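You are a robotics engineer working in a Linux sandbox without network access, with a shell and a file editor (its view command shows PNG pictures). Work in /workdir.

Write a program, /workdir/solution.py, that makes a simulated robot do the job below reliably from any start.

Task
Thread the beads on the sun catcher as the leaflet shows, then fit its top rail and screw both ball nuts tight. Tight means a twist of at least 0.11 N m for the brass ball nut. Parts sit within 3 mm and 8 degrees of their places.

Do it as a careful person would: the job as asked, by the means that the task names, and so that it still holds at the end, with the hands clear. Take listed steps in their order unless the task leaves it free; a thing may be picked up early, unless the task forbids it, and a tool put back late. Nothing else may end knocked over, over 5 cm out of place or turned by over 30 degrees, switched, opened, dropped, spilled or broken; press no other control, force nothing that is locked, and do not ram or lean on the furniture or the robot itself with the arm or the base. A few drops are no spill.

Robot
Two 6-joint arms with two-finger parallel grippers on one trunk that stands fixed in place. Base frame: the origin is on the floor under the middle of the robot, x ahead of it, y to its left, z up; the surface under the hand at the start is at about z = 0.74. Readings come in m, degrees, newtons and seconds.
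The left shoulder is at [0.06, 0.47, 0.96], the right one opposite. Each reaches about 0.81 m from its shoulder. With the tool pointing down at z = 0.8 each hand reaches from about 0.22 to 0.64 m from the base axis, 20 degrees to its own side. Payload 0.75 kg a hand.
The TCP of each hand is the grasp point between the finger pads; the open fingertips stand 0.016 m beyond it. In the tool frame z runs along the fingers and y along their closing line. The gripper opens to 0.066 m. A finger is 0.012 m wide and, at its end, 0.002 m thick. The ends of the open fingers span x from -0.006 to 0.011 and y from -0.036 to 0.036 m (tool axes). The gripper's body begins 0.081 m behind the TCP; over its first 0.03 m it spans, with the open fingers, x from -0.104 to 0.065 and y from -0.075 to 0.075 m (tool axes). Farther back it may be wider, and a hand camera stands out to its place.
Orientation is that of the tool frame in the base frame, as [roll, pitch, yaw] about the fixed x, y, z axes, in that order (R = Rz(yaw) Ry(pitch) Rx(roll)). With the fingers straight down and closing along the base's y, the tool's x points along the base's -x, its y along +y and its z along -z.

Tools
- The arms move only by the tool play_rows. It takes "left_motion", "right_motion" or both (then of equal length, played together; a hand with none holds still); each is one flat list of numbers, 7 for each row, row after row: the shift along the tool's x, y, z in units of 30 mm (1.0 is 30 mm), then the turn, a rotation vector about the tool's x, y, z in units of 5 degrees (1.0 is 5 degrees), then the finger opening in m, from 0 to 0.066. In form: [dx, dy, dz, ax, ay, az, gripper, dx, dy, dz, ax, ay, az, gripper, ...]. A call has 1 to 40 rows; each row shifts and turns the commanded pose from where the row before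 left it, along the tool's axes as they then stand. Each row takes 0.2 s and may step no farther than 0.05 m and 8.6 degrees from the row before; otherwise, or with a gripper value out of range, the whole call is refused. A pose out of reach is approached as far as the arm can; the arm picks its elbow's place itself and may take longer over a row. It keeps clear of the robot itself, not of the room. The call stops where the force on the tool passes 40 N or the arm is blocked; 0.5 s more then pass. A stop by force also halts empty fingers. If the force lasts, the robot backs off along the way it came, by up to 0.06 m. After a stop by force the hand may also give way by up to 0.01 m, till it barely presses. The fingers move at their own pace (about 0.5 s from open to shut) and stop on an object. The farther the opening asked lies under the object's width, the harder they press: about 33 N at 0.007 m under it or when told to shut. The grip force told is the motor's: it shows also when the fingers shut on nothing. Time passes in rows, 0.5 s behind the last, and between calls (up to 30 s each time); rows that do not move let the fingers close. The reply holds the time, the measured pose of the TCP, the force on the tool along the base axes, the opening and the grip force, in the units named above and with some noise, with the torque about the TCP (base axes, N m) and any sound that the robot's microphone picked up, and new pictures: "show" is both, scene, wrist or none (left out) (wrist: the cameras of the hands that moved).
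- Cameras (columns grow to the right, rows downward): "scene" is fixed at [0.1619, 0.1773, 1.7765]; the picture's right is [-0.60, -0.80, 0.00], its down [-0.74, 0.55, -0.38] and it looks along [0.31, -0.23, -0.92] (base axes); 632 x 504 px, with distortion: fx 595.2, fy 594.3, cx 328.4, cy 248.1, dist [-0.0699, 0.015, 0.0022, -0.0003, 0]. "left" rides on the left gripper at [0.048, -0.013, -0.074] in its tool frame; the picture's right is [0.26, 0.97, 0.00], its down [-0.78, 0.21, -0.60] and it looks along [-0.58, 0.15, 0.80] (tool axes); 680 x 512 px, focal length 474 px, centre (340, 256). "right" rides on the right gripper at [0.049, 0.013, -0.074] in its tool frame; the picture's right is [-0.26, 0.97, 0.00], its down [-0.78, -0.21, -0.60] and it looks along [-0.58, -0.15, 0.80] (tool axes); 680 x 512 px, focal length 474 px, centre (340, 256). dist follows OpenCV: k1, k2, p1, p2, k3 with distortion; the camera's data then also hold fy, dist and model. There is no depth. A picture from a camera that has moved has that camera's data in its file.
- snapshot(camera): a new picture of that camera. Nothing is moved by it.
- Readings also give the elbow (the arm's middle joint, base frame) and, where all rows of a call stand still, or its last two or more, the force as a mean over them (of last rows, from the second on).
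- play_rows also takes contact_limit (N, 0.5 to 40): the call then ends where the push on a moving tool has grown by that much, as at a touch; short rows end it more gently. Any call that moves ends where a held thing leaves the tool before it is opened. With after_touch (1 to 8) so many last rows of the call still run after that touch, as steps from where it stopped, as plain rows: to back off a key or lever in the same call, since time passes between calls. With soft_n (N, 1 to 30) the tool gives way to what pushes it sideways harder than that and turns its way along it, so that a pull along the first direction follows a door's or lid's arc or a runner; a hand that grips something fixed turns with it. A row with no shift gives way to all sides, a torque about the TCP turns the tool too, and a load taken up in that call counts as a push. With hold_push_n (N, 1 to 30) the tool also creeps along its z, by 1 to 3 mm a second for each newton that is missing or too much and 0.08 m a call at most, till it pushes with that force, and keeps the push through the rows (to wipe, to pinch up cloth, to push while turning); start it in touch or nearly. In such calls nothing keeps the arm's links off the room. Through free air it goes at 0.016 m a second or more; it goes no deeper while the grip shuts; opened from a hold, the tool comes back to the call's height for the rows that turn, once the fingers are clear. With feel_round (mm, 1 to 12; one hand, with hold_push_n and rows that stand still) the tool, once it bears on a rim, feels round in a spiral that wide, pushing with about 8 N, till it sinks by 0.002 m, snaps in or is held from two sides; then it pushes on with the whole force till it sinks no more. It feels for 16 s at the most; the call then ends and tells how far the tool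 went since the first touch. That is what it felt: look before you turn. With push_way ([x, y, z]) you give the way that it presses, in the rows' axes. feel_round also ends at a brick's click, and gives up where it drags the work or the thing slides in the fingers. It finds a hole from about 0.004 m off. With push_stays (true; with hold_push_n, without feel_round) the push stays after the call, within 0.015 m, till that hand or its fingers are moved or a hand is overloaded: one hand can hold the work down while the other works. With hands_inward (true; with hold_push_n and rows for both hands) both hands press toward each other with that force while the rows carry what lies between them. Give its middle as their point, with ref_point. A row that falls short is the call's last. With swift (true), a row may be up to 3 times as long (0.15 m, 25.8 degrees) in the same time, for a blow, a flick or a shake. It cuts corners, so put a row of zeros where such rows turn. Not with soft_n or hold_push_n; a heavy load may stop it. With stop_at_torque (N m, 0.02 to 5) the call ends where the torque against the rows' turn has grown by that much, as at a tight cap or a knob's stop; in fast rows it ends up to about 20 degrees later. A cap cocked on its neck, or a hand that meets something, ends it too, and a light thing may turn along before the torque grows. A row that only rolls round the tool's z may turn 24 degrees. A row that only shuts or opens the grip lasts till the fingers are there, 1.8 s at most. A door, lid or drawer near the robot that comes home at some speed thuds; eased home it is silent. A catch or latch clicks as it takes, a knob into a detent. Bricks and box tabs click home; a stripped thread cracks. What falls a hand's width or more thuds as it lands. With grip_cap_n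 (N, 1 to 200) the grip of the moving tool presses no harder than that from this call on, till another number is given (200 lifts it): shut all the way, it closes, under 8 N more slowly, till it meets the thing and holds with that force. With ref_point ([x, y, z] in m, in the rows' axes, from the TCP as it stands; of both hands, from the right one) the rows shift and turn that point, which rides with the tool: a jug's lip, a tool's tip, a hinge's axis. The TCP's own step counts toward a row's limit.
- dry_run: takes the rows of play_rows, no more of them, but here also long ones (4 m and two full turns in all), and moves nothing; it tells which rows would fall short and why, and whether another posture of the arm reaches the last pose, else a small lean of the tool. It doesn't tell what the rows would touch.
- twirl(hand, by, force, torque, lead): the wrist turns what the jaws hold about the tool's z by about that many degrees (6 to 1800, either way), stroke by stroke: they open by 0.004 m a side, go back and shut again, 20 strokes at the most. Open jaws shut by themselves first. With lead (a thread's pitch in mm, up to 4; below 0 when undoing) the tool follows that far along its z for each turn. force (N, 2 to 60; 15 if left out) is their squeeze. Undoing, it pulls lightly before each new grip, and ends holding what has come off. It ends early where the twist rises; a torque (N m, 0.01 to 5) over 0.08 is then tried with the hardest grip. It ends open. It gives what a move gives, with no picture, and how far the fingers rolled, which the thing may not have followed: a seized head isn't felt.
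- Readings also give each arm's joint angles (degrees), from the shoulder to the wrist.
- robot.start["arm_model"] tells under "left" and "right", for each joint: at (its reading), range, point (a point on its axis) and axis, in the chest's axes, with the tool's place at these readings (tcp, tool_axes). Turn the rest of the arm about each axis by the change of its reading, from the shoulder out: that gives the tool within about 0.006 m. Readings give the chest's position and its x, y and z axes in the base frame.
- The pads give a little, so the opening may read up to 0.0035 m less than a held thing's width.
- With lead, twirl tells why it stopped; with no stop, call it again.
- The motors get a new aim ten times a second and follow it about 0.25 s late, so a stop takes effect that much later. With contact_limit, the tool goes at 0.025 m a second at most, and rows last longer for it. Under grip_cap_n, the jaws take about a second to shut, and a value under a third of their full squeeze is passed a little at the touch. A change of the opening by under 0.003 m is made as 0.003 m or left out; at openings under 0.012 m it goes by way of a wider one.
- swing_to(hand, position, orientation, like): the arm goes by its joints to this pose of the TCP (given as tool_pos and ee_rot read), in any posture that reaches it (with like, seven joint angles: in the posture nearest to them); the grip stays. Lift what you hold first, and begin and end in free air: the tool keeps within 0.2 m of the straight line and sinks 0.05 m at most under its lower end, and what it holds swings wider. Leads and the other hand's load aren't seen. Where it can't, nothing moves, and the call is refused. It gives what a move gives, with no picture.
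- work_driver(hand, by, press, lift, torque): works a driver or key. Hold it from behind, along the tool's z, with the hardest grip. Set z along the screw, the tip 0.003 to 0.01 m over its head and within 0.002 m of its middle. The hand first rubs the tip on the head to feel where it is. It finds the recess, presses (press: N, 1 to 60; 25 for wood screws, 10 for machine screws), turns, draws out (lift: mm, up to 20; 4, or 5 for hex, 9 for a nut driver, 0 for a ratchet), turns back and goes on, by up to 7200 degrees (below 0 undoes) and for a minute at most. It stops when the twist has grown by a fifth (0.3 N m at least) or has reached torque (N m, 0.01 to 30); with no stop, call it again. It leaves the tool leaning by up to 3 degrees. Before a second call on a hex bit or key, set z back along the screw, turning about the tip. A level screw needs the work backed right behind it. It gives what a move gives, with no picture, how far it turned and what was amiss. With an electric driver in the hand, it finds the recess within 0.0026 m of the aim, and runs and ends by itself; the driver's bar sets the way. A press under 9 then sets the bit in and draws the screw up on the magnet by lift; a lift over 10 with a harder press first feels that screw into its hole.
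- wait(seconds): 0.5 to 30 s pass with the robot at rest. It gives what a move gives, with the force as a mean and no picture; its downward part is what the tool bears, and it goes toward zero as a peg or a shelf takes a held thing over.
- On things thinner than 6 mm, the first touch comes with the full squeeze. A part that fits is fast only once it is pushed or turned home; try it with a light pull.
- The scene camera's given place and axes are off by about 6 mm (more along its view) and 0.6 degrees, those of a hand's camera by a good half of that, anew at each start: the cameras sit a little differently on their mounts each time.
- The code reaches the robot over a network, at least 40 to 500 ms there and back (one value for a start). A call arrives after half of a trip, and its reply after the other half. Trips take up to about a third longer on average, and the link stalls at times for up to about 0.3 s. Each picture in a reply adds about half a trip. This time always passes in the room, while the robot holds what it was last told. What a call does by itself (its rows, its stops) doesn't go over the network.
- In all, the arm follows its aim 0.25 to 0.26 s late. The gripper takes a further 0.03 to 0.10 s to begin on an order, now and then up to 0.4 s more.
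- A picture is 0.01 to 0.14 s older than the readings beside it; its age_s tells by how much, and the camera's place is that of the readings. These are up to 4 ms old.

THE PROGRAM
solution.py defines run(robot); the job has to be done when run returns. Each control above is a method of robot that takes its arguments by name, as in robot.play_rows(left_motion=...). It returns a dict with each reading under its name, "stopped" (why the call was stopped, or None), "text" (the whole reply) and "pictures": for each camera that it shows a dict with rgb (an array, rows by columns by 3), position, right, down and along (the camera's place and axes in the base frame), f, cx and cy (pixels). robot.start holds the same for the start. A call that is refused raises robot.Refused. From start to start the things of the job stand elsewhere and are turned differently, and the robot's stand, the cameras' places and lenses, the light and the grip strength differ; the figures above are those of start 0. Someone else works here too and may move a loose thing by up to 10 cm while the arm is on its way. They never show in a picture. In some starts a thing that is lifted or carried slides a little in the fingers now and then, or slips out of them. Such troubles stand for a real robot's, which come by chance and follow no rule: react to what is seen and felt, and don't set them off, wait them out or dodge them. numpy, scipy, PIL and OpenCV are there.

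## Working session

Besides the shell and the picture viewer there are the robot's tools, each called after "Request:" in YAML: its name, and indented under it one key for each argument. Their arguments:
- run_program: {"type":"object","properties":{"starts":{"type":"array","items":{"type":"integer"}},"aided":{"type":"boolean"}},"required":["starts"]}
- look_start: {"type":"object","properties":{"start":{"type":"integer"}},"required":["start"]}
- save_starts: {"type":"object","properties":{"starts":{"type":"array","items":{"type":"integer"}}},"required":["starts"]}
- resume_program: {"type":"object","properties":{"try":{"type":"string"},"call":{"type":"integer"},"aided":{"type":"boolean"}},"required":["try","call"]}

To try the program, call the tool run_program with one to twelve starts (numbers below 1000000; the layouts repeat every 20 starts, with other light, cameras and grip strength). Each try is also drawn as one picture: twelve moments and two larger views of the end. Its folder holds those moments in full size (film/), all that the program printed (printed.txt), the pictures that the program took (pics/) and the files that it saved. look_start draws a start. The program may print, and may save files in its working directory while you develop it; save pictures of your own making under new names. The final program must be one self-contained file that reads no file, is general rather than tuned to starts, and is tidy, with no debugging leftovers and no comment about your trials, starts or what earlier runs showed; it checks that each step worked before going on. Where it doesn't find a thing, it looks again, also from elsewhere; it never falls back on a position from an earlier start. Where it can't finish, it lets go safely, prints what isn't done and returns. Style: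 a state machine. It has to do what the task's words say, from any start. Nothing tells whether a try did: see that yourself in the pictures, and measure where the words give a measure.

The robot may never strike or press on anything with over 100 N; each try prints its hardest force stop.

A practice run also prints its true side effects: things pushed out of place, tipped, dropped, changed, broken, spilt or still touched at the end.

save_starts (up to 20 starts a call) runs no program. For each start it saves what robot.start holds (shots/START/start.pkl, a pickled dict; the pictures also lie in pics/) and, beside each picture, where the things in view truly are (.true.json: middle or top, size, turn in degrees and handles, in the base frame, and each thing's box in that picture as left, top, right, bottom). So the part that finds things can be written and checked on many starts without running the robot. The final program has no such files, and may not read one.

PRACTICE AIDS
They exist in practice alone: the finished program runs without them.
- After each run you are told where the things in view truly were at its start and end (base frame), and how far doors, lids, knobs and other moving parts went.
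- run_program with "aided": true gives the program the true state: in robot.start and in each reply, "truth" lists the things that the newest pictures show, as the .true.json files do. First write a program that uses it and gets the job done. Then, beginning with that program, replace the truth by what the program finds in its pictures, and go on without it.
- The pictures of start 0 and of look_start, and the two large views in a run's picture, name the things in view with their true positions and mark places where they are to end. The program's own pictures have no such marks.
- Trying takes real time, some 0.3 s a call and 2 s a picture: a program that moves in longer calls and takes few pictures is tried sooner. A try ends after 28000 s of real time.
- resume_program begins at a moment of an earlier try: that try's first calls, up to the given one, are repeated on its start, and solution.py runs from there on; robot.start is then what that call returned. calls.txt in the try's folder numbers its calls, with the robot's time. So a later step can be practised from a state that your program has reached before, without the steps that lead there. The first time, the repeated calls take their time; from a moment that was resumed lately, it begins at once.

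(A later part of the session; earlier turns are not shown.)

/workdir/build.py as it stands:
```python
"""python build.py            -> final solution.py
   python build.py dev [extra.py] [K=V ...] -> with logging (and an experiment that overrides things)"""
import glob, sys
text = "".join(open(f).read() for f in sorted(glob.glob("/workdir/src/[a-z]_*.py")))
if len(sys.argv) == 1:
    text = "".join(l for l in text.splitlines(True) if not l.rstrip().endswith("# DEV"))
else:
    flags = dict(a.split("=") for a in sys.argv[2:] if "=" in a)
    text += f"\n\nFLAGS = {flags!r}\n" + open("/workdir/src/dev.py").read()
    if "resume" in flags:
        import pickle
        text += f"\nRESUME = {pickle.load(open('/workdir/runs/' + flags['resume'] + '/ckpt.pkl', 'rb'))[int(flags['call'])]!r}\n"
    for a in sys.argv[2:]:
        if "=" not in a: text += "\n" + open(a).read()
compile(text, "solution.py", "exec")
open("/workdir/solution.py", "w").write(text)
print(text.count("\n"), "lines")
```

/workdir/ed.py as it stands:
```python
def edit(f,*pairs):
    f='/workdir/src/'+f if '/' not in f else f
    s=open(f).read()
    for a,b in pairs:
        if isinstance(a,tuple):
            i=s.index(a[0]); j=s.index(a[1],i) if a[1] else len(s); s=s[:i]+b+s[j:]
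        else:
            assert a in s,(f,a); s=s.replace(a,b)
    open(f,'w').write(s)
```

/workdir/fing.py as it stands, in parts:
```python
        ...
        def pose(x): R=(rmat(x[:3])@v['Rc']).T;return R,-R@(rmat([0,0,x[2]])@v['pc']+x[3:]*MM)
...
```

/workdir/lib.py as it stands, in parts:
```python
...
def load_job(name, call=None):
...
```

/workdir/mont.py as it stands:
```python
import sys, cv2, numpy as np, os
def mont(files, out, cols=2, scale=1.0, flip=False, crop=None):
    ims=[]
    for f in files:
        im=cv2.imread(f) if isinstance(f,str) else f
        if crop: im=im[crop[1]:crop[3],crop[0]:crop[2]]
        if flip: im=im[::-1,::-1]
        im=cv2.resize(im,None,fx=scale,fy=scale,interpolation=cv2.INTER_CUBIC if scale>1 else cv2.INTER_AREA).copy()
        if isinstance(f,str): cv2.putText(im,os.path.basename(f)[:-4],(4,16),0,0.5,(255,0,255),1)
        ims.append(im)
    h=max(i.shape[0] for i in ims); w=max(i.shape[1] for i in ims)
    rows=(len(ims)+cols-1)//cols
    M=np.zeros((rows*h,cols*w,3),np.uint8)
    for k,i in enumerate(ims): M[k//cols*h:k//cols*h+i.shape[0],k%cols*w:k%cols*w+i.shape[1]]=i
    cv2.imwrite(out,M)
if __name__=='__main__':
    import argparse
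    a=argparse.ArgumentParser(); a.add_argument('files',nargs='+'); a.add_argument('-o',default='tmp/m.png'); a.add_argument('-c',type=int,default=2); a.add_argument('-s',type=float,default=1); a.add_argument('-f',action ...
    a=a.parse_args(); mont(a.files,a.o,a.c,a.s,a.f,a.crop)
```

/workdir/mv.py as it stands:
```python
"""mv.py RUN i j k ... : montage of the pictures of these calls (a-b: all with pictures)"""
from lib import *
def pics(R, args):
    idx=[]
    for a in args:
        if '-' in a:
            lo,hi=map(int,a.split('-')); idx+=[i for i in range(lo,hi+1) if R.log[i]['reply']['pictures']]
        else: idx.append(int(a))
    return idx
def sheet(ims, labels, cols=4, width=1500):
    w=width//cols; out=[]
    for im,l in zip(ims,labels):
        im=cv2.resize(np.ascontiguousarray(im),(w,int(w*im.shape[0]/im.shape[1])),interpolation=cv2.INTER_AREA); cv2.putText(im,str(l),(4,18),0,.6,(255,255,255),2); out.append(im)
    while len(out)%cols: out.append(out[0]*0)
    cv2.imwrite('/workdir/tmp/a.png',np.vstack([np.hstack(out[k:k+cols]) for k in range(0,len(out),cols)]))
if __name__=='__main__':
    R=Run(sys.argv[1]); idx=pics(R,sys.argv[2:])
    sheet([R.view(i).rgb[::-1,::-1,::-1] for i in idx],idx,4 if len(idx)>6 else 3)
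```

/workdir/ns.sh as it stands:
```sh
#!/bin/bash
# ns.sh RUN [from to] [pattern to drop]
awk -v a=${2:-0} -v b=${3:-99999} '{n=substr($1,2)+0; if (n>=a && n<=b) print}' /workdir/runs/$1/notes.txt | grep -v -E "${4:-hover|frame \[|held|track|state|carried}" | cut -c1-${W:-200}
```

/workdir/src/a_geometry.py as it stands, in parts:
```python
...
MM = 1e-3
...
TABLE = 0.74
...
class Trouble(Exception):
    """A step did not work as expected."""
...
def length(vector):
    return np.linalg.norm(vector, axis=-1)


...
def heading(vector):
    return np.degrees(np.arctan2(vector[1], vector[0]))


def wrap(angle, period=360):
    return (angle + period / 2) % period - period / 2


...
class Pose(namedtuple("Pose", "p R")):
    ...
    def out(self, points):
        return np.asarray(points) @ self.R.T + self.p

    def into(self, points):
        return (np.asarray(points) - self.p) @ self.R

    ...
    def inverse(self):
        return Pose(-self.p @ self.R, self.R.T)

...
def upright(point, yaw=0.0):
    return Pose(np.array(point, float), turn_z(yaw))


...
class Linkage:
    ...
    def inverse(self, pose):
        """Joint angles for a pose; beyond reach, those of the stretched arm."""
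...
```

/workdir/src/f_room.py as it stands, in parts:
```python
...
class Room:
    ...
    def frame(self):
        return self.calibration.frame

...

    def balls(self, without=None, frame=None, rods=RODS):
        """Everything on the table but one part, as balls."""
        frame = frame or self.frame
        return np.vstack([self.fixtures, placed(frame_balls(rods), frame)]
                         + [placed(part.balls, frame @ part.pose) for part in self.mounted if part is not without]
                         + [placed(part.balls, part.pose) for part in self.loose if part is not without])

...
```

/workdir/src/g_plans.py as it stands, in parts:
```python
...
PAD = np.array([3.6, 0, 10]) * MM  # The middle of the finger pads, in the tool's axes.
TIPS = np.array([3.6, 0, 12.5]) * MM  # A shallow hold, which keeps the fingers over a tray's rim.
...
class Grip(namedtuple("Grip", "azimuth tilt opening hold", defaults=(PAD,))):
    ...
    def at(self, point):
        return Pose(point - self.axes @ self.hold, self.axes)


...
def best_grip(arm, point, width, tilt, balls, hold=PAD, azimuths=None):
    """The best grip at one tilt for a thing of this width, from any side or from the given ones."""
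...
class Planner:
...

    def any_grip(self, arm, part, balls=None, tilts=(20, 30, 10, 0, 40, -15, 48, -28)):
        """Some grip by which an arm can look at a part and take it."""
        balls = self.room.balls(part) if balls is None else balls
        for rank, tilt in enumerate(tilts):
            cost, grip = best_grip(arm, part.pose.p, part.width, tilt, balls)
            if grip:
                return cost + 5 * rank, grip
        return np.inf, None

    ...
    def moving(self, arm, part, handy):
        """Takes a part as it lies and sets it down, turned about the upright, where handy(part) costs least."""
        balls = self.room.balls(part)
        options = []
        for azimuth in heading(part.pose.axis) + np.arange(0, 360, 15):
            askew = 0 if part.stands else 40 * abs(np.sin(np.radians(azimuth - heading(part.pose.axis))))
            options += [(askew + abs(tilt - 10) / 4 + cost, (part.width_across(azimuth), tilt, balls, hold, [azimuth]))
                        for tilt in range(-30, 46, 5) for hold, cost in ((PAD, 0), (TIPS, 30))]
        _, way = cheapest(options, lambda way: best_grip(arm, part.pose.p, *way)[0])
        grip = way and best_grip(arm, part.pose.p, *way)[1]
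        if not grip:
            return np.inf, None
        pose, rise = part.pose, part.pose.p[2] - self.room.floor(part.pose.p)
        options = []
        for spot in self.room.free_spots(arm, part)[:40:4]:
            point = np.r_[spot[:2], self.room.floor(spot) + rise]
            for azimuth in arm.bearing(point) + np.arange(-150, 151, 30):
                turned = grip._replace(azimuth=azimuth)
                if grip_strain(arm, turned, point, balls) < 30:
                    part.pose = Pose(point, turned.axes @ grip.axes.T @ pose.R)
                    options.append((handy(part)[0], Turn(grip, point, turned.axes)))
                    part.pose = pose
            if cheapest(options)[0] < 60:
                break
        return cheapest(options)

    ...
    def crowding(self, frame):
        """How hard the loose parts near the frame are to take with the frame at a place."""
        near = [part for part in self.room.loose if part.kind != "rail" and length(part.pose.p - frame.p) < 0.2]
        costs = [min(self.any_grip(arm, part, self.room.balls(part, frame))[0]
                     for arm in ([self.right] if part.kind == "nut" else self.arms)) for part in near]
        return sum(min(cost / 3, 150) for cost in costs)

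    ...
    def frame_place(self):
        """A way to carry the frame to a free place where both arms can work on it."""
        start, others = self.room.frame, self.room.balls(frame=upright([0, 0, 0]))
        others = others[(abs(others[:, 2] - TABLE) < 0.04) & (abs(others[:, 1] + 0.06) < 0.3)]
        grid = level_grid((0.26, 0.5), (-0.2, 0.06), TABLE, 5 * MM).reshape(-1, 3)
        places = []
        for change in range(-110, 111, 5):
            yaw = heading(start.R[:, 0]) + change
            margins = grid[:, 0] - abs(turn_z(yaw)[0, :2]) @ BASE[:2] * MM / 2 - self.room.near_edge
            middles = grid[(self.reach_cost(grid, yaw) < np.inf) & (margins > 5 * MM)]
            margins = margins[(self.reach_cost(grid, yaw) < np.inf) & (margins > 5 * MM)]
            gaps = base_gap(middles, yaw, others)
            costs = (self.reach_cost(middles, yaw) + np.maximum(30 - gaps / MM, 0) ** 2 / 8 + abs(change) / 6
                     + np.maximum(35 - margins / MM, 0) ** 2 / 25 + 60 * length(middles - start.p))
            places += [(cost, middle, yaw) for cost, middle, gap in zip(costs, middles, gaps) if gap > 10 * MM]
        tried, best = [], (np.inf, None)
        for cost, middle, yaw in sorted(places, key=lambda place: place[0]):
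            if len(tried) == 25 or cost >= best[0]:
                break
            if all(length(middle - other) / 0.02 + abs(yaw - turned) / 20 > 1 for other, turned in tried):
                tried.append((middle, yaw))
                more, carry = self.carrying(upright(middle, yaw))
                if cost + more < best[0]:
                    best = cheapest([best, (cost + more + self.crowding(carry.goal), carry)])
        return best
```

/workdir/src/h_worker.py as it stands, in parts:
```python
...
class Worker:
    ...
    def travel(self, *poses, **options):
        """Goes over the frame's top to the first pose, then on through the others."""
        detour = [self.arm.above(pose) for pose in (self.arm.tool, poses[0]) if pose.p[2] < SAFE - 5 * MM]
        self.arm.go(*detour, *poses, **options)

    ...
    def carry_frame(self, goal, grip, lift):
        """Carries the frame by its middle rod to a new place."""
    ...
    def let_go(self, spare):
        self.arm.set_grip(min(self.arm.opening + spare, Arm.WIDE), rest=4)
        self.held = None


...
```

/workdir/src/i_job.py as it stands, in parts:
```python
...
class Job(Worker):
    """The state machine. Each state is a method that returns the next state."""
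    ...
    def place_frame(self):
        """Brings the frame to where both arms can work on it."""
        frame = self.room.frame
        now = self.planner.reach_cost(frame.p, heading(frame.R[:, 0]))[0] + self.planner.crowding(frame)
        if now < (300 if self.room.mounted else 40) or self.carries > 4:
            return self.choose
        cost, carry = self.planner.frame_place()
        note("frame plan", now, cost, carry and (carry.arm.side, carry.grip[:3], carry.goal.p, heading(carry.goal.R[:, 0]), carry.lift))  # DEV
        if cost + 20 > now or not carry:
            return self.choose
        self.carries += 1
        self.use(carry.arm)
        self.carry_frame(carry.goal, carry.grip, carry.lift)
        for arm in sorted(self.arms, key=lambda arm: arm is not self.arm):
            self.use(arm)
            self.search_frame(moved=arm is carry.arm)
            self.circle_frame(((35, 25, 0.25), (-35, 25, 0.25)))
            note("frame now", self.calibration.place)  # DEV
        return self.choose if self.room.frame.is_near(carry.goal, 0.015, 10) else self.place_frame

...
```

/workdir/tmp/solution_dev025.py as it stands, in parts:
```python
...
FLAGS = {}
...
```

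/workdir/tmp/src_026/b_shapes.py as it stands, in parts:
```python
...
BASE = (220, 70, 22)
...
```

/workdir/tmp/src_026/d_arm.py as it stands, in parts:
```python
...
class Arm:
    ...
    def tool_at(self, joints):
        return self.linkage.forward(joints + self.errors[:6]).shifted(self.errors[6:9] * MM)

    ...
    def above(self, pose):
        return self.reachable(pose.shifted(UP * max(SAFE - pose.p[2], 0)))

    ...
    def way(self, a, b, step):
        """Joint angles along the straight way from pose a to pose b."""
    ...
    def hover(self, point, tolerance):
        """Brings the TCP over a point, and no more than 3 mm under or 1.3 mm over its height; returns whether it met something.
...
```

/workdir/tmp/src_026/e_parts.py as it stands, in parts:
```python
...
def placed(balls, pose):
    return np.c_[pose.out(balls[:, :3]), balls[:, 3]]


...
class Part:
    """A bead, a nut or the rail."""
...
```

```bash
cd /workdir && cat > tmp/e.py <<'EOF'
import sys; sys.path.insert(0,'/workdir')
from ed import edit
edit('src/f_room.py',
 ('''    def balls(self, without''', '''    def carried(self, part, frame):
        """Where a loose part would be with the frame at another place: on its base, it rides along."""
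        return frame @ self.frame.inverse() @ part.pose if part.pose.p[2] > TABLE + BASE[2] * MM else part.pose

    def balls(self, without'''),
 ('[placed(part.balls, part.pose) for part in self.loose', '[placed(part.balls, self.carried(part, frame)) for part in self.loose'))
edit('src/g_plans.py',
 (('''        near = [part for part in self.room.loose if part.kind != "rail"''', '''        return sum(min(cost / 3'''), '''        costs = []
        for part in self.room.loose:
            there = Part(part.kind, self.room.carried(part, frame))
            if part.kind != "rail" and length(there.pose.p - frame.p) < 0.2:
                arms = [self.right] if part.kind == "nut" else self.arms
                costs.append(min(self.any_grip(arm, there, self.room.balls(part, frame))[0] for arm in arms))
'''),
 ('range(-30, 46, 5) for hold', 'range(-30, 51, 5) for hold'))
edit('src/i_job.py',
 ('(300 if self.room.mounted else 40)', '(140 if self.room.mounted else 40)'),
 ('''        self.carry_frame(carry.goal''', '''        for part in self.room.loose:
            part.pose = self.room.carried(part, carry.goal)
        self.carry_frame(carry.goal'''))
EOF
python tmp/e.py && cat > e7.py <<'EOF'
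_thread, _tick, DROPPED = Job.thread, Job.tick_off, []
def thread(self):
    if DROPPED: return _thread(self)
    DROPPED.append(self.step)
    x, y = map(float, FLAGS["drop"].split(","))
    point = self.room.frame.out([x * MM, y * MM, 0.165])
    self.travel(self.grip.at(point), rest=0)
    self.arm.hover(self.grip.at(point).p, 2 * MM)
    self.let_go(0.02)
    raise Trouble("dropped for a test")
def tick_off(self):
    _tick(self)
    if not self.lost and sum(len(s) for s in self.todo[:-3]) <= int(FLAGS["left"]): self.todo = [[]]
Job.thread, Job.tick_off = thread, tick_off
EOF
grep -E "state thread|chosen" runs/027_start17/notes.txt | sed -n 19,26p;  grep -E "state thread|chosen" runs/027_start19/notes.txt | sed -n 13,22p
```

```text
[369 679s] chosen Step(kind='red', x=-40, z=91.3) left [0.5  0.33 0.75]
[379 696s] state thread 379
[396 733s] chosen Step(kind='red', x=40, z=91.3) right [ 0.33 -0.2   0.75]
[409 761s] state thread 409
[427 791s] chosen Step(kind='blue', x=0, z=91.3) left [0.32 0.1  0.75]
[438 810s] state thread 438
[457 847s] chosen Step(kind='purple', x=-40, z=111.100) right [ 0.39 -0.39  0.75]
[470 868s] state thread 470
[271 616s] state thread 271
[288 656s] chosen Step(kind='orange', x=0, z=71.5) right [ 0.33 -0.34  0.75]
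[300 683s] state thread 300
[315 712s] chosen Step(kind='yellow', x=-40, z=71.5) right [ 0.43 -0.33  0.75]
[327 735s] state thread 327
[342 764s] chosen Step(kind='yellow', x=40, z=71.5) left [0.45 0.06 0.75]
[355 792s] state thread 355
[378 843s] chosen Step(kind='red', x=-40, z=91.3) right [ 0.34 -0.39  0.75]
[389 866s] state thread 389
[406 900s] chosen Step(kind='red', x=40, z=91.3) right [ 0.4  -0.41  0.75]
```

```bash
cd /workdir && python build.py dev e7.py resume=027_start17 call=409 drop=20,-24 left=3
```

```text
2316 lines
```

Request:
resume_program:
  try: "027_start17"
  call: 409
  aided: true

```text
start 17: the program ran to its end; ended at 1001 s after 96 calls; force stops 0; side effects: none; picture: runs/028_start17/film.png
truly, at the start (base frame, m): sun catcher frame middle [0.397, -0.087, 0.812], turned 32.0 degrees; big blue round bead middle [0.404, 0.212, 0.755], turned 0.0 degrees; big green bicone bead middle [0.478, 0.165, 0.755], turned 0.0 degrees; big yellow round bead middle [0.34, -0.279, 0.755], turned -90.0 degrees; big red barrel bead middle [0.433, -0.25, 0.755], turned -51.0 degrees; big purple bicone bead middle [0.374, 0.076, 0.75], turned -138.0 degrees; big green bicone bead middle [0.397, -0.45, 0.755], turned 87.0 degrees; big yellow round bead middle [0.32, 0.225, 0.755], turned -89.0 degrees; big orange round bead middle [0.447, -0.297, 0.755], turned -84.0 degrees; big blue round bead middle [0.449, 0.217, 0.755], turned 40.0 degrees; big red barrel bead middle [0.322, -0.206, 0.75], turned -62.0 degrees; big green bicone bead middle [0.329, 0.199, 0.755], turned -177.0 degrees; big yellow round bead middle [0.421, 0.089, 0.75], turned -24.0 degrees; big red barrel bead middle [0.498, 0.329, 0.75], turned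 121.0 degrees; big purple bicone bead middle [0.386, -0.395, 0.755], turned -177.0 degrees; top rail middle [0.493, -0.35, 0.75], turned -90.0 degrees
truly, at the end (base frame, m): sun catcher frame middle [0.353, -0.063, 0.812], turned -32.0 degrees; big blue round bead middle [0.319, -0.042, 0.772], turned 83.0 degrees; big green bicone bead middle [0.387, -0.084, 0.792], turned -105.0 degrees; big yellow round bead middle [0.353, -0.063, 0.792], turned -152.0 degrees; big red barrel bead middle [0.387, -0.084, 0.832], turned 2.0 degrees; big purple bicone bead middle [0.374, 0.076, 0.75], turned -138.0 degrees; big green bicone bead middle [0.353, -0.063, 0.772], turned -26.0 degrees; big yellow round bead middle [0.319, -0.042, 0.812], turned 102.0 degrees; big orange round bead middle [0.353, -0.063, 0.812], turned -103.0 degrees; big blue round bead middle [0.386, -0.084, 0.772], turned -97.0 degrees; big red barrel bead middle [0.343, -0.083, 0.771], turned 80.0 degrees; big blue round bead middle [0.353, -0.063, 0.832], turned -157.0 degrees; big green bicone bead middle [0.319, -0.042, 0.792], turned 45.0 degrees; big yellow round bead middle [0.387, -0.084, 0.812], turned 52.0 degrees; big red barrel bead middle [0.319, -0.042, 0.832], turned -85.0 degrees; big purple bicone bead middle [0.386, -0.395, 0.755], turned -177.0 degrees
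Setback: dropped for a test.
The sun catcher is assembled.
cpu 47 calls 97
```

```bash
cd /workdir && grep -E "state|search|frame plan|surveyed|TROUBLE|chosen|mounting" runs/028_start17/notes.txt | cut -c1-220
```

```text
[0 761s] state thread 409
[4 769s] TROUBLE dropped for a test
[4 769s] state recover 413
[14 796s] state survey 423
[27 825s] surveyed 7 ['nut', 'nut', 'rail']
[27 825s] state search 436
[36 858s] searched 8 Counter() [('purple bead', array([0.38, 0.08, 0.75])), ('red bead', array([ 0.35, -0.08,  0.77]))]
[36 858s] state place_frame 445
[36 858s] frame plan 156.311 152.983 ('right', (54.107, 20, 0.022), array([ 0.35, -0.06,  0.74]), -31.705, 0.016)
[36 858s] state choose 445
[36 858s] chosen Step(kind='red', x=40, z=91.3) right [ 0.44 -0.25  0.75]
[36 858s] state fetch 445
[37 893s] mounting 18.880 [(-89.479, -25, 0.032), (-30.382, -25, 0.032)]
[46 908s] state thread 455
[61 931s] state check 470
[62 936s] state choose 471
[62 936s] chosen Step(kind='blue', x=0, z=91.3) left [0.32 0.1  0.75]
[63 939s] state fetch 472
[64 943s] mounting 13.618 [(-24.378, -25, 0.035), (-200.820, -25, 0.035)]
[73 955s] state thread 482
[92 989s] state check 501
[93 995s] state choose 502
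[93 995s] state finish 502
[96 1001s] state report 505
```

```bash
cd /workdir && cat > t32.py <<'EOF'
from lib import *
R, job, st = load_job('028_start17', 445)
room, pl = job.room, job.planner
part = [p for p in room.loose if p.pose.p[2] > .76][0]
print(room.frame.into(part.pose.p) * 1000, part.pose.axis)
for loc in ((3, -22), (20, -22), (64, -20), (64, 0), (100, -20)):
  part.pose = upright(room.frame.out([*np.array(loc) * MM, 0.032]))
  print(loc)
  for yaw in range(-140, 80, 30):
    frame = upright([0.34, -0.07, TABLE], yaw)
    there = Part(part.kind, room.carried(part, frame)); balls = room.balls(part, frame)
    out = []
    for arm in job.arms:
        out.append([(t, h, round(c), round(wrap(g.azimuth - yaw))) for t in (-30, 30, 40, 48, 55, 62) for h, hold in enumerate((PAD, TIPS)) for c, g in [best_grip(arm, there.pose.p, there.width, t, balls, hold)] if g])
    print(' ', yaw, out)
EOF
python t32.py
```

```text
[  4.76 -22.92  33.  ] [0. 0. 1.]
(3, -22)
  -140 [[], []]
  -110 [[], []]
  -80 [[], []]
  -50 [[], []]
  -20 [[], []]
  10 [[], [(55, 1, 56, 93), (62, 0, 75, 103), (62, 1, 63, 103)]]
  40 [[], [(55, 1, 56, 92), (62, 0, 61, 82), (62, 1, 48, 82)]]
  70 [[], []]
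(20, -22)
  -140 [[], []]
  -110 [[], []]
  -80 [[], []]
  -50 [[], []]
  -20 [[], []]
  10 [[], [(55, 1, 48, 92), (62, 1, 56, 102)]]
  40 [[], [(55, 1, 61, 92), (62, 0, 102, 82), (62, 1, 52, 82)]]
  70 [[], [(62, 1, 66, 53)]]
(64, -20)
  -140 [[], []]
  -110 [[], []]
  -80 [[], []]
  -50 [[], [(55, 1, 103, 138)]]
  -20 [[], [(55, 0, 119, 97), (55, 1, 78, 97), (62, 0, 66, 107), (62, 1, 55, 107)]]
  10 [[], [(48, 0, 72, 88), (48, 1, 60, 88), (55, 0, 52, 88), (55, 1, 31, 88)]]
  40 [[], [(55, 1, 59, 81)]]
  70 [[], []]
(64, 0)
  -140 [[], []]
  -110 [[], []]
  -80 [[], []]
  -50 [[], []]
  -20 [[], []]
  10 [[], []]
  40 [[], []]
  70 [[], []]
(100, -20)
  -140 [[], []]
  -110 [[], []]
  -80 [[], [(62, 1, 55, 177)]]
  -50 [[], [(30, 1, 56, 133), (40, 1, 44, 73), (48, 0, 67, 63), (48, 1, 47, 63), (55, 1, 47, 143), (62, 1, 61, 143)]]
  -20 [[], [(30, 1, 58, 133), (40, 1, 65, 83), (48, 0, 101, 93), (48, 1, 58, 123), (55, 0, 60, 93), (55, 1, 49, 93)]]
  10 [[], [(30, 1, 67, 136), (40, 1, 29, 76), (48, 0, 25, 76), (48, 1, 26, 76), (55, 0, 19, 76), (55, 1, 22, 76)]]
  40 [[], [(40, 1, 37, 71), (48, 0, 52, 71), (48, 1, 33, 71), (55, 0, 41, 71), (55, 1, 27, 71), (62, 0, 34, 71), (62, 1, 22, 71)]]
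  70 [[(30, 1, 98, 136), (62, 0, 74, -174), (62, 1, 57, 176)], [(40, 1, 78, 66), (48, 0, 97, 56), (48, 1, 69, 56), (62, 1, 97, 46)]]
```

```bash
cd /workdir && cat > tmp/e.py <<'EOF'
import sys; sys.path.insert(0,'/workdir')
from ed import edit
edit('src/g_plans.py',
 ('tilts=(20, 30, 10, 0, 40, -15, 48, -28))', 'tilts=(20, 30, 10, 0, 40, -15, 48, -28, 62))'),
 ('range(-30, 51, 5) for hold', 'range(-28, 63, 5) for hold'),
 ('grip._replace(azimuth=azimuth)', 'grip._replace(azimuth=azimuth, tilt=min(grip.tilt, 45))'),
 ('if len(tried) == 25 or', 'if len(tried) == (80 if self.room.mounted else 25) or'))
EOF
python tmp/e.py; cat > t32.py <<'EOF'
from lib import *
R, job, st = load_job('028_start17', 445)
room, pl = job.room, job.planner
part = [p for p in room.loose if p.pose.p[2] > .76][0]
for loc in ((3, -22), (20, 22), (64, -20), (-64, 15), (100, -20)):
  part.pose = upright(room.frame.out([*np.array(loc) * MM, 0.032])); t = time.time()
  cost, c = pl.frame_place()
  print(loc, pl.crowding(room.frame), cost, c and (c.goal.p, heading(c.goal.R[:, 0])), round(time.time() - t))
EOF
python t32.py
```

```text
(3, -22) 151.20823113121133 60.713722114557854 (array([ 0.34, -0.1 ,  0.74]), np.float64(-6.705052134587952)) 90
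(20, 22) 151.20823113121133 48.420655935990894 (array([ 0.35, -0.09,  0.74]), np.float64(-16.70505213458795)) 97
(64, -20) 151.20823113121133 50.522736647977176 (array([ 0.35, -0.09,  0.74]), np.float64(-16.70505213458795)) 95
(-64, 15) 41.37374459283163 41.54175713038242 (array([ 0.35, -0.05,  0.74]), np.float64(-36.70505213458795)) 94
(100, -20) 151.20823113121133 44.07975259681453 (array([ 0.34, -0.1 ,  0.74]), np.float64(-6.705052134587952)) 87
```

```bash
cd /workdir && sed -i 's/len(tried) == (80 if self.room.mounted else 25)/len(tried) == 60/' src/g_plans.py && python build.py dev e7.py resume=027_start17 call=409 drop=20,-24 left=0
```

```text
2316 lines
```

Request:
resume_program:
  try: "027_start17"
  call: 409
  aided: true

```text
start 17: the program ran to its end; ended at 1240 s after 221 calls; force stops 0; side effects: none; picture: runs/029_start17/film.png
truly, at the start (base frame, m): sun catcher frame middle [0.397, -0.087, 0.812], turned 32.0 degrees; big blue round bead middle [0.404, 0.212, 0.755], turned 0.0 degrees; big green bicone bead middle [0.478, 0.165, 0.755], turned 0.0 degrees; big yellow round bead middle [0.34, -0.279, 0.755], turned -90.0 degrees; big red barrel bead middle [0.433, -0.25, 0.755], turned -51.0 degrees; big purple bicone bead middle [0.374, 0.076, 0.75], turned -138.0 degrees; big green bicone bead middle [0.397, -0.45, 0.755], turned 87.0 degrees; big yellow round bead middle [0.32, 0.225, 0.755], turned -89.0 degrees; big orange round bead middle [0.447, -0.297, 0.755], turned -84.0 degrees; big blue round bead middle [0.449, 0.217, 0.755], turned 40.0 degrees; big red barrel bead middle [0.322, -0.206, 0.75], turned -62.0 degrees; big green bicone bead middle [0.329, 0.199, 0.755], turned -177.0 degrees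; big yellow round bead middle [0.421, 0.089, 0.75], turned -24.0 degrees; big red barrel bead middle [0.498, 0.329, 0.75], turned 121.0 degrees; big purple bicone bead middle [0.386, -0.395, 0.755], turned -177.0 degrees; top rail middle [0.493, -0.35, 0.75], turned -90.0 degrees
truly, at the end (base frame, m): sun catcher frame middle [0.348, -0.046, 0.812], turned -22.0 degrees; big blue round bead middle [0.311, -0.031, 0.772], turned 93.0 degrees; big green bicone bead middle [0.386, -0.06, 0.792], turned -95.0 degrees; big yellow round bead middle [0.348, -0.045, 0.792], turned -140.0 degrees; big red barrel bead middle [0.386, -0.061, 0.832], turned -1.0 degrees; big purple bicone bead middle [0.385, -0.06, 0.852], turned -15.0 degrees; big green bicone bead middle [0.348, -0.045, 0.772], turned -13.0 degrees; big yellow round bead middle [0.311, -0.03, 0.812], turned 113.0 degrees; big orange round bead middle [0.348, -0.045, 0.812], turned -92.0 degrees; big blue round bead middle [0.385, -0.06, 0.772], turned -87.0 degrees; big red barrel bead middle [0.348, -0.046, 0.852], turned -21.0 degrees; big blue round bead middle [0.348, -0.046, 0.832], turned -146.0 degrees; big green bicone bead middle [0.311, -0.031, 0.792], turned 56.0 degrees; big yellow round bead middle [0.386, -0.06, 0.812], turned 62.0 degrees; big red barrel bead middle [0.311, -0.03, 0.832], turned -77.0 degrees; big purple bicone bead middle [0.311, -0.031, 0.852], turned 150.0 degrees
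Setback: dropped for a test.
The sun catcher is assembled.
cpu 94 calls 222
```

```bash
cd /workdir && grep -E "search|frame plan|surveyed|TROUBLE|chosen|mounting|regrasp|lifted|set down|grasp " runs/029_start17/notes.txt | cut -c1-200
```

```text
[4 768s] TROUBLE dropped for a test
[27 823s] surveyed 7 ['nut', 'nut', 'rail']
[27 823s] state search 436
[36 856s] searched 8 Counter() [('purple bead', array([0.38, 0.08, 0.75])), ('red bead', array([ 0.36, -0.09,  0.77]))]
[36 856s] frame plan 156.852 60.001 ('right', (54.170, 20, 0.022), array([ 0.35, -0.05,  0.74]), -21.561, 0.016)
[49 906s] lifted [-4.88 -8.1  16.23] 0.003
[55 913s] set down [-0.84  4.92  0.75] [ 1.42 -1.57  0.15] 3.4
[64 939s] chosen Step(kind='red', x=40, z=91.3) right [ 0.44 -0.25  0.75]
[66 949s] mounting 17.452 [(-89.383, -25, 0.032), (-38.564, -25, 0.032)]
[74 959s] grasp red bead (-89.383, -25, 0.032) at [ 3.79 -1.75  8.86] left -1.086
[90 987s] chosen Step(kind='blue', x=0, z=91.3) left [0.32 0.1  0.75]
[92 994s] mounting 12.360 [(-24.401, -25, 0.035), (-190.389, -25, 0.035)]
[99 1004s] grasp blue bead (-24.401, -25, 0.035) at [ 2.56 -0.37  9.23] left -0.239
[115 1037s] chosen Step(kind='purple', x=-40, z=111.100) right [ 0.39 -0.39  0.75]
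[117 1043s] mounting 6.833 [(13.241, -25, 0.036), (-19.895, -25, 0.036)]
[124 1052s] grasp purple bead (13.241, -25, 0.036) at [ 2.51 -0.41  9.21] left -0.206
[142 1083s] chosen Step(kind='red', x=0, z=111.100) right [ 0.36 -0.08  0.77]
[143 1091s] mounting inf None
[143 1091s] state regrasp 552
[143 1091s] regrasp 10.917 ((103.003, 62, 0.032), array([ 0.31, -0.15,  0.75]), 111.907, 45.0)
[152 1114s] grasp red bead (103.003, 62, 0.032) at [ 3.67 -0.99 12.23] left 0.027
[162 1138s] mounting 10.917 [(-8.272, -25, 0.032), (-24.317, -25, 0.032)]
[171 1150s] grasp red bead (-8.272, -25, 0.032) at [2.72 1.98 8.91] left -0.605
[190 1181s] chosen Step(kind='purple', x=40, z=111.100) left [0.38 0.08 0.75]
[192 1188s] mounting 16.833 [(18.915, -25, 0.036), (-218.085, -25, 0.036)]
[200 1197s] grasp purple bead (18.915, -25, 0.036) at [ 1.8  -1.07  9.7 ] left 0.493
```

```bash
cd /workdir && cat > e8.py <<'EOF'
_fit, _tick, DROPPED = Job.fit_rail, Job.tick_off, []
def fit_rail(self):
    if DROPPED: return _fit(self)
    DROPPED.append(self.step)
    arm = self.arm
    a, b = arm.above(arm.tool), arm.above(self.grip.at(self.room.frame.p))
    q = arm.way(a, b, 0.005); q = q[int(float(FLAGS["share"]) * len(q))]
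    self.travel(arm.tool_at(q), rest=0)
    self.let_go(0.02)
    raise Trouble("dropped for a test")
def tick_off(self):
    _tick(self)
    if self.step.kind == "rail": self.todo = [[]]
Job.fit_rail, Job.tick_off = fit_rail, tick_off
EOF
grep -E "state fit_rail" runs/027_start1[4789]/notes.txt; python build.py dev e8.py resume=027_start17 call=$(grep -E "state fit_rail" runs/027_start17/notes.txt | head -1 | awk '{print $NF}') share=0.4
```

```text
runs/027_start14/notes.txt:[546 994s] state fit_rail 546
runs/027_start17/notes.txt:[555 1023s] state fit_rail 555
runs/027_start18/notes.txt:[631 1255s] state fit_rail 631
runs/027_start19/notes.txt:[695 1589s] state fit_rail 695
2316 lines
```

Request:
resume_program:
  try: "027_start17"
  call: 555
  aided: true

```text
start 17: the program ran to its end; ended at 1433 s after 165 calls; force stops 0; side effects: none; picture: runs/030_start17/film.png
truly, at the start (base frame, m): sun catcher frame middle [0.397, -0.087, 0.812], turned 32.0 degrees; big blue round bead middle [0.404, 0.212, 0.755], turned 0.0 degrees; big green bicone bead middle [0.478, 0.165, 0.755], turned 0.0 degrees; big yellow round bead middle [0.34, -0.279, 0.755], turned -90.0 degrees; big red barrel bead middle [0.433, -0.25, 0.755], turned -51.0 degrees; big purple bicone bead middle [0.374, 0.076, 0.75], turned -138.0 degrees; big green bicone bead middle [0.397, -0.45, 0.755], turned 87.0 degrees; big yellow round bead middle [0.32, 0.225, 0.755], turned -89.0 degrees; big orange round bead middle [0.447, -0.297, 0.755], turned -84.0 degrees; big blue round bead middle [0.449, 0.217, 0.755], turned 40.0 degrees; big red barrel bead middle [0.322, -0.206, 0.75], turned -62.0 degrees; big green bicone bead middle [0.329, 0.199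, 0.755], turned -177.0 degrees; big yellow round bead middle [0.421, 0.089, 0.75], turned -24.0 degrees; big red barrel bead middle [0.498, 0.329, 0.75], turned 121.0 degrees; big purple bicone bead middle [0.386, -0.395, 0.755], turned -177.0 degrees; top rail middle [0.493, -0.35, 0.75], turned -90.0 degrees
truly, at the end (base frame, m): sun catcher frame middle [0.336, -0.037, 0.812], turned -32.0 degrees; big blue round bead middle [0.303, -0.016, 0.772], turned 83.0 degrees; big green bicone bead middle [0.371, -0.058, 0.792], turned -105.0 degrees; big yellow round bead middle [0.337, -0.038, 0.792], turned -151.0 degrees; big red barrel bead middle [0.337, -0.037, 0.852], turned 9.0 degrees; big purple bicone bead middle [0.206, -0.238, 0.75], turned -166.0 degrees; big green bicone bead middle [0.337, -0.037, 0.772], turned -23.0 degrees; big yellow round bead middle [0.303, -0.016, 0.812], turned 102.0 degrees; big orange round bead middle [0.337, -0.037, 0.812], turned -103.0 degrees; big blue round bead middle [0.37, -0.058, 0.772], turned -97.0 degrees; big red barrel bead middle [0.37, -0.058, 0.832], turned -28.0 degrees; big blue round bead middle [0.337, -0.037, 0.832], turned -157.0 degrees; big green bicone bead middle [0.303, -0.016, 0.792], turned 45.0 degrees; big yellow round bead middle [0.371, -0.058, 0.812], turned 53.0 degrees; big red barrel bead middle [0.303, -0.016, 0.832], turned -85.0 degrees; big purple bicone bead middle [0.302, -0.016, 0.852], turned 148.0 degrees
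Setback: dropped for a test.
REFUSED play_rows was refused: 0.13905935866999225 is not a number from 0 to 0.066
Setback: play_rows was refused: 0.13905935866999225 is not a number from 0 to 0.066.
REFUSED play_rows was refused: 0.21816822720278967 is not a number from 0 to 0.066
Setback: play_rows was refused: 0.21816822720278967 is not a number from 0 to 0.066.
REFUSED play_rows was refused: 0.16874854644120496 is not a number from 0 to 0.066
Setback: play_rows was refused: 0.16874854644120496 is not a number from 0 to 0.066.
REFUSED play_rows was refused: 0.2034730465890574 is not a number from 0 to 0.066
Setback: play_rows was refused: 0.2034730465890574 is not a number from 0 to 0.066.
Setback: the right arm stopped: stopped in row 12 (right hand): the arm was blocked (upper arm on something outside); the commanded pose is now the measured one.
Setback: the right arm stopped: stopped in row 5 (right hand): the arm was blocked (upper arm on something outside); the commanded pose is now the measured one.
Setback: the right arm stopped: stopped in row 2 (right hand): the arm was blocked (upper arm on something outside); the commanded pose is now the measured one.
REFUSED play_rows was refused: 0.2097803889895733 is not a number from 0 to 0.066
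Setback: play_rows was refused: 0.2097803889895733 is not a number from 0 to 0.066.
Not done: rail at 0 mm, nut at -88 mm, nut at 88 mm, twist at -88 mm, twist at 88 mm
cpu 103 calls 161
```

```bash
cd /workdir && grep -E "search|frame plan|surveyed|TROUBLE|chosen|mounting|regrasp|lifted|set down|grasp |track" runs/030_start17/notes.txt | cut -c1-200
```

```text
[2 1028s] TROUBLE dropped for a test
[25 1082s] surveyed 4 ['nut', 'nut', 'rail']
[25 1082s] chosen Step(kind='rail', x=0, z=129.7) right [ 0.44 -0.23  0.75]
[27 1092s] track rail [ 445.37 -232.23  744.92] 0 [100.   0.   5.   0.   0.   2.   0.   0.   0.   0.   0.] [114   0  14   9   0   9   0   9   0   8   0]
[27 1092s] mounting inf None
[27 1092s] state regrasp 582
[27 1092s] regrasp 5.841 ((395.031, 12, 0.139), array([ 0.41, -0.29,  0.74]), 177.096, 11.999)
[27 1092s] TROUBLE play_rows was refused: 0.139 is not a number from 0 to 0.066
[47 1136s] surveyed 4 ['nut', 'nut', 'rail']
[47 1136s] chosen Step(kind='rail', x=0, z=129.7) right [ 0.44 -0.23  0.75]
[49 1148s] track rail [ 447.31 -231.72  750.03] 0 [147.   0.   0.   0.   0.   1.   0.   3.   0.   0.   0.] [149   0   0   0   0  21   0  18   0   3   0]
[49 1148s] mounting inf None
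[49 1148s] state regrasp 604
[49 1148s] regrasp 7.680 ((337.340, 12, 0.218), array([ 0.41, -0.29,  0.75]), 147.096, 11.999)
[49 1148s] TROUBLE play_rows was refused: 0.218 is not a number from 0 to 0.066
[69 1192s] surveyed 4 ['nut', 'nut', 'rail']
[69 1192s] frame plan 154.736 166.458 ('right', (84.122, 20, 0.022), array([ 0.34, -0.07,  0.74]), -91.646, 0.016)
[69 1192s] chosen Step(kind='rail', x=0, z=129.7) right [ 0.44 -0.23  0.75]
[71 1212s] track rail [ 446.76 -231.7   750.02] 0 [143.   0.   0.   0.   0.   2.   0.   3.   0.   0.   0.] [150   0   0   0   0  21   0  18   0   0   0]
[71 1212s] mounting inf None
[71 1212s] state regrasp 626
[71 1212s] regrasp 6.826 ((-69.793, 17, 0.168), array([ 0.42, -0.29,  0.75]), 86.834, 17.000)
[71 1212s] TROUBLE play_rows was refused: 0.168 is not a number from 0 to 0.066
[91 1260s] surveyed 4 ['nut', 'nut', 'rail']
[91 1260s] frame plan 154.595 58.341 ('left', (-60.920, 20, 0.022), array([ 0.34, -0.03,  0.74]), -31.638, 0.016)
[109 1316s] lifted [-1.44  2.44 18.85] 0.017
[116 1324s] set down [-1.03 -3.69  0.04] [  0.79   7.59 -11.89] 16.799
[125 1350s] chosen Step(kind='rail', x=0, z=129.7) right [ 0.44 -0.23  0.75]
[126 1354s] track rail [ 446.67 -234.69  749.94] 0 [143.   1.   0.   0.   0.   2.   0.   1.   0.   0.   0.] [161  15   0   9   0  19   0  17   0   8   0]
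[126 1354s] mounting inf None
[126 1354s] state regrasp 681
[126 1354s] regrasp 6.055 ((364.840, -13, 0.203), array([ 0.43, -0.29,  0.75]), 146.262, 12.999)
[126 1354s] TROUBLE play_rows was refused: 0.203 is not a number from 0 to 0.066
[129 1362s] TROUBLE the right arm stopped: stopped in row 12 (right hand): the arm was blocked (upper arm on something outside); the commanded pose is now the measured one
[132 1367s] TROUBLE the right arm stopped: stopped in row 5 (right hand): the arm was blocked (upper arm on something outside); the commanded pose is now the measured one
[135 1370s] TROUBLE the right arm stopped: stopped in row 2 (right hand): the arm was blocked (upper arm on something outside); the commanded pose is now the measured one
[155 1414s] surveyed 5 ['nut', 'nut', 'rail']
[155 1414s] chosen Step(kind='rail', x=0, z=129.7) right [ 0.44 -0.23  0.75]
[157 1424s] track rail [ 447.19 -231.17  750.03] 0 [145.   0.   0.   0.   0.   2.   0.   3.   0.   0.   0.] [149   0   0   0   0  21   0  18   0   2   0]
[157 1424s] mounting inf None
[157 1424s] state regrasp 712
[157 1424s] regrasp 9.427 ((314.235, 12, 0.209), array([ 0.41, -0.29,  0.75]), 147.096, 11.999)
[157 1424s] TROUBLE play_rows was refused: 0.209 is not a number from 0 to 0.066
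```

```bash
cd /workdir && rm -f tmp/a.png && python t23.py 030_start17 27 49 71 126 >/dev/null; ls tmp/a.png; cat t23.py; ./ns.sh 030_start17 125 140 | cut -c1-200 | head -30
```

```text
tmp/a.png
"""t23 RUN i j k: overlays of tracked parts, raw and fitted"""
from mv import *
ims=[];labels=[]
for arg in sys.argv[1:]:
    if 'start' in arg: R=Run(arg); T={i:d for i,w,d in R.noted('track')+R.noted('held')+R.noted('nut')}; continue
    i=int(arg); v=R.view(i); d=T[i]; P=unplain(d['pose']); px=v.project(P.p); r=int(474*.022/length(P.p-v.camera.p))
    ims.append(cv2.resize(np.ascontiguousarray(overlay(v,[(SHAPES[d['kind']],P)],3,(px,r))),(300,300),interpolation=cv2.INTER_AREA)); labels.append(i)
sheet(ims,labels,5,1500)
[125 1350s] frame now [339.14 -35.39 -31.47]
[125 1350s] chosen Step(kind='rail', x=0, z=129.7) right [ 0.44 -0.23  0.75]
[126 1354s] mounting inf None
[126 1354s] regrasp 6.055 ((364.840, -13, 0.203), array([ 0.43, -0.29,  0.75]), 146.262, 12.999)
[126 1354s] TROUBLE play_rows was refused: 0.203 is not a number from 0 to 0.066
[129 1362s] stopped stopped in row 12 (right hand): the arm was blocked (upper arm on something outside); the commanded pose is now the measured one
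[129 1362s] TROUBLE the right arm stopped: stopped in row 12 (right hand): the arm was blocked (upper arm on something outside); the commanded pose is now the measured one
[131 1365s] stopped stopped in row 4 (right hand): the arm was blocked (upper arm on something outside); the commanded pose is now the measured one
[132 1367s] stopped stopped in row 5 (right hand): the arm was blocked (upper arm on something outside); the commanded pose is now the measured one
[132 1367s] TROUBLE the right arm stopped: stopped in row 5 (right hand): the arm was blocked (upper arm on something outside); the commanded pose is now the measured one
[135 1370s] stopped stopped in row 2 (right hand): the arm was blocked (upper arm on something outside); the commanded pose is now the measured one
[135 1370s] TROUBLE the right arm stopped: stopped in row 2 (right hand): the arm was blocked (upper arm on something outside); the commanded pose is now the measured one
```

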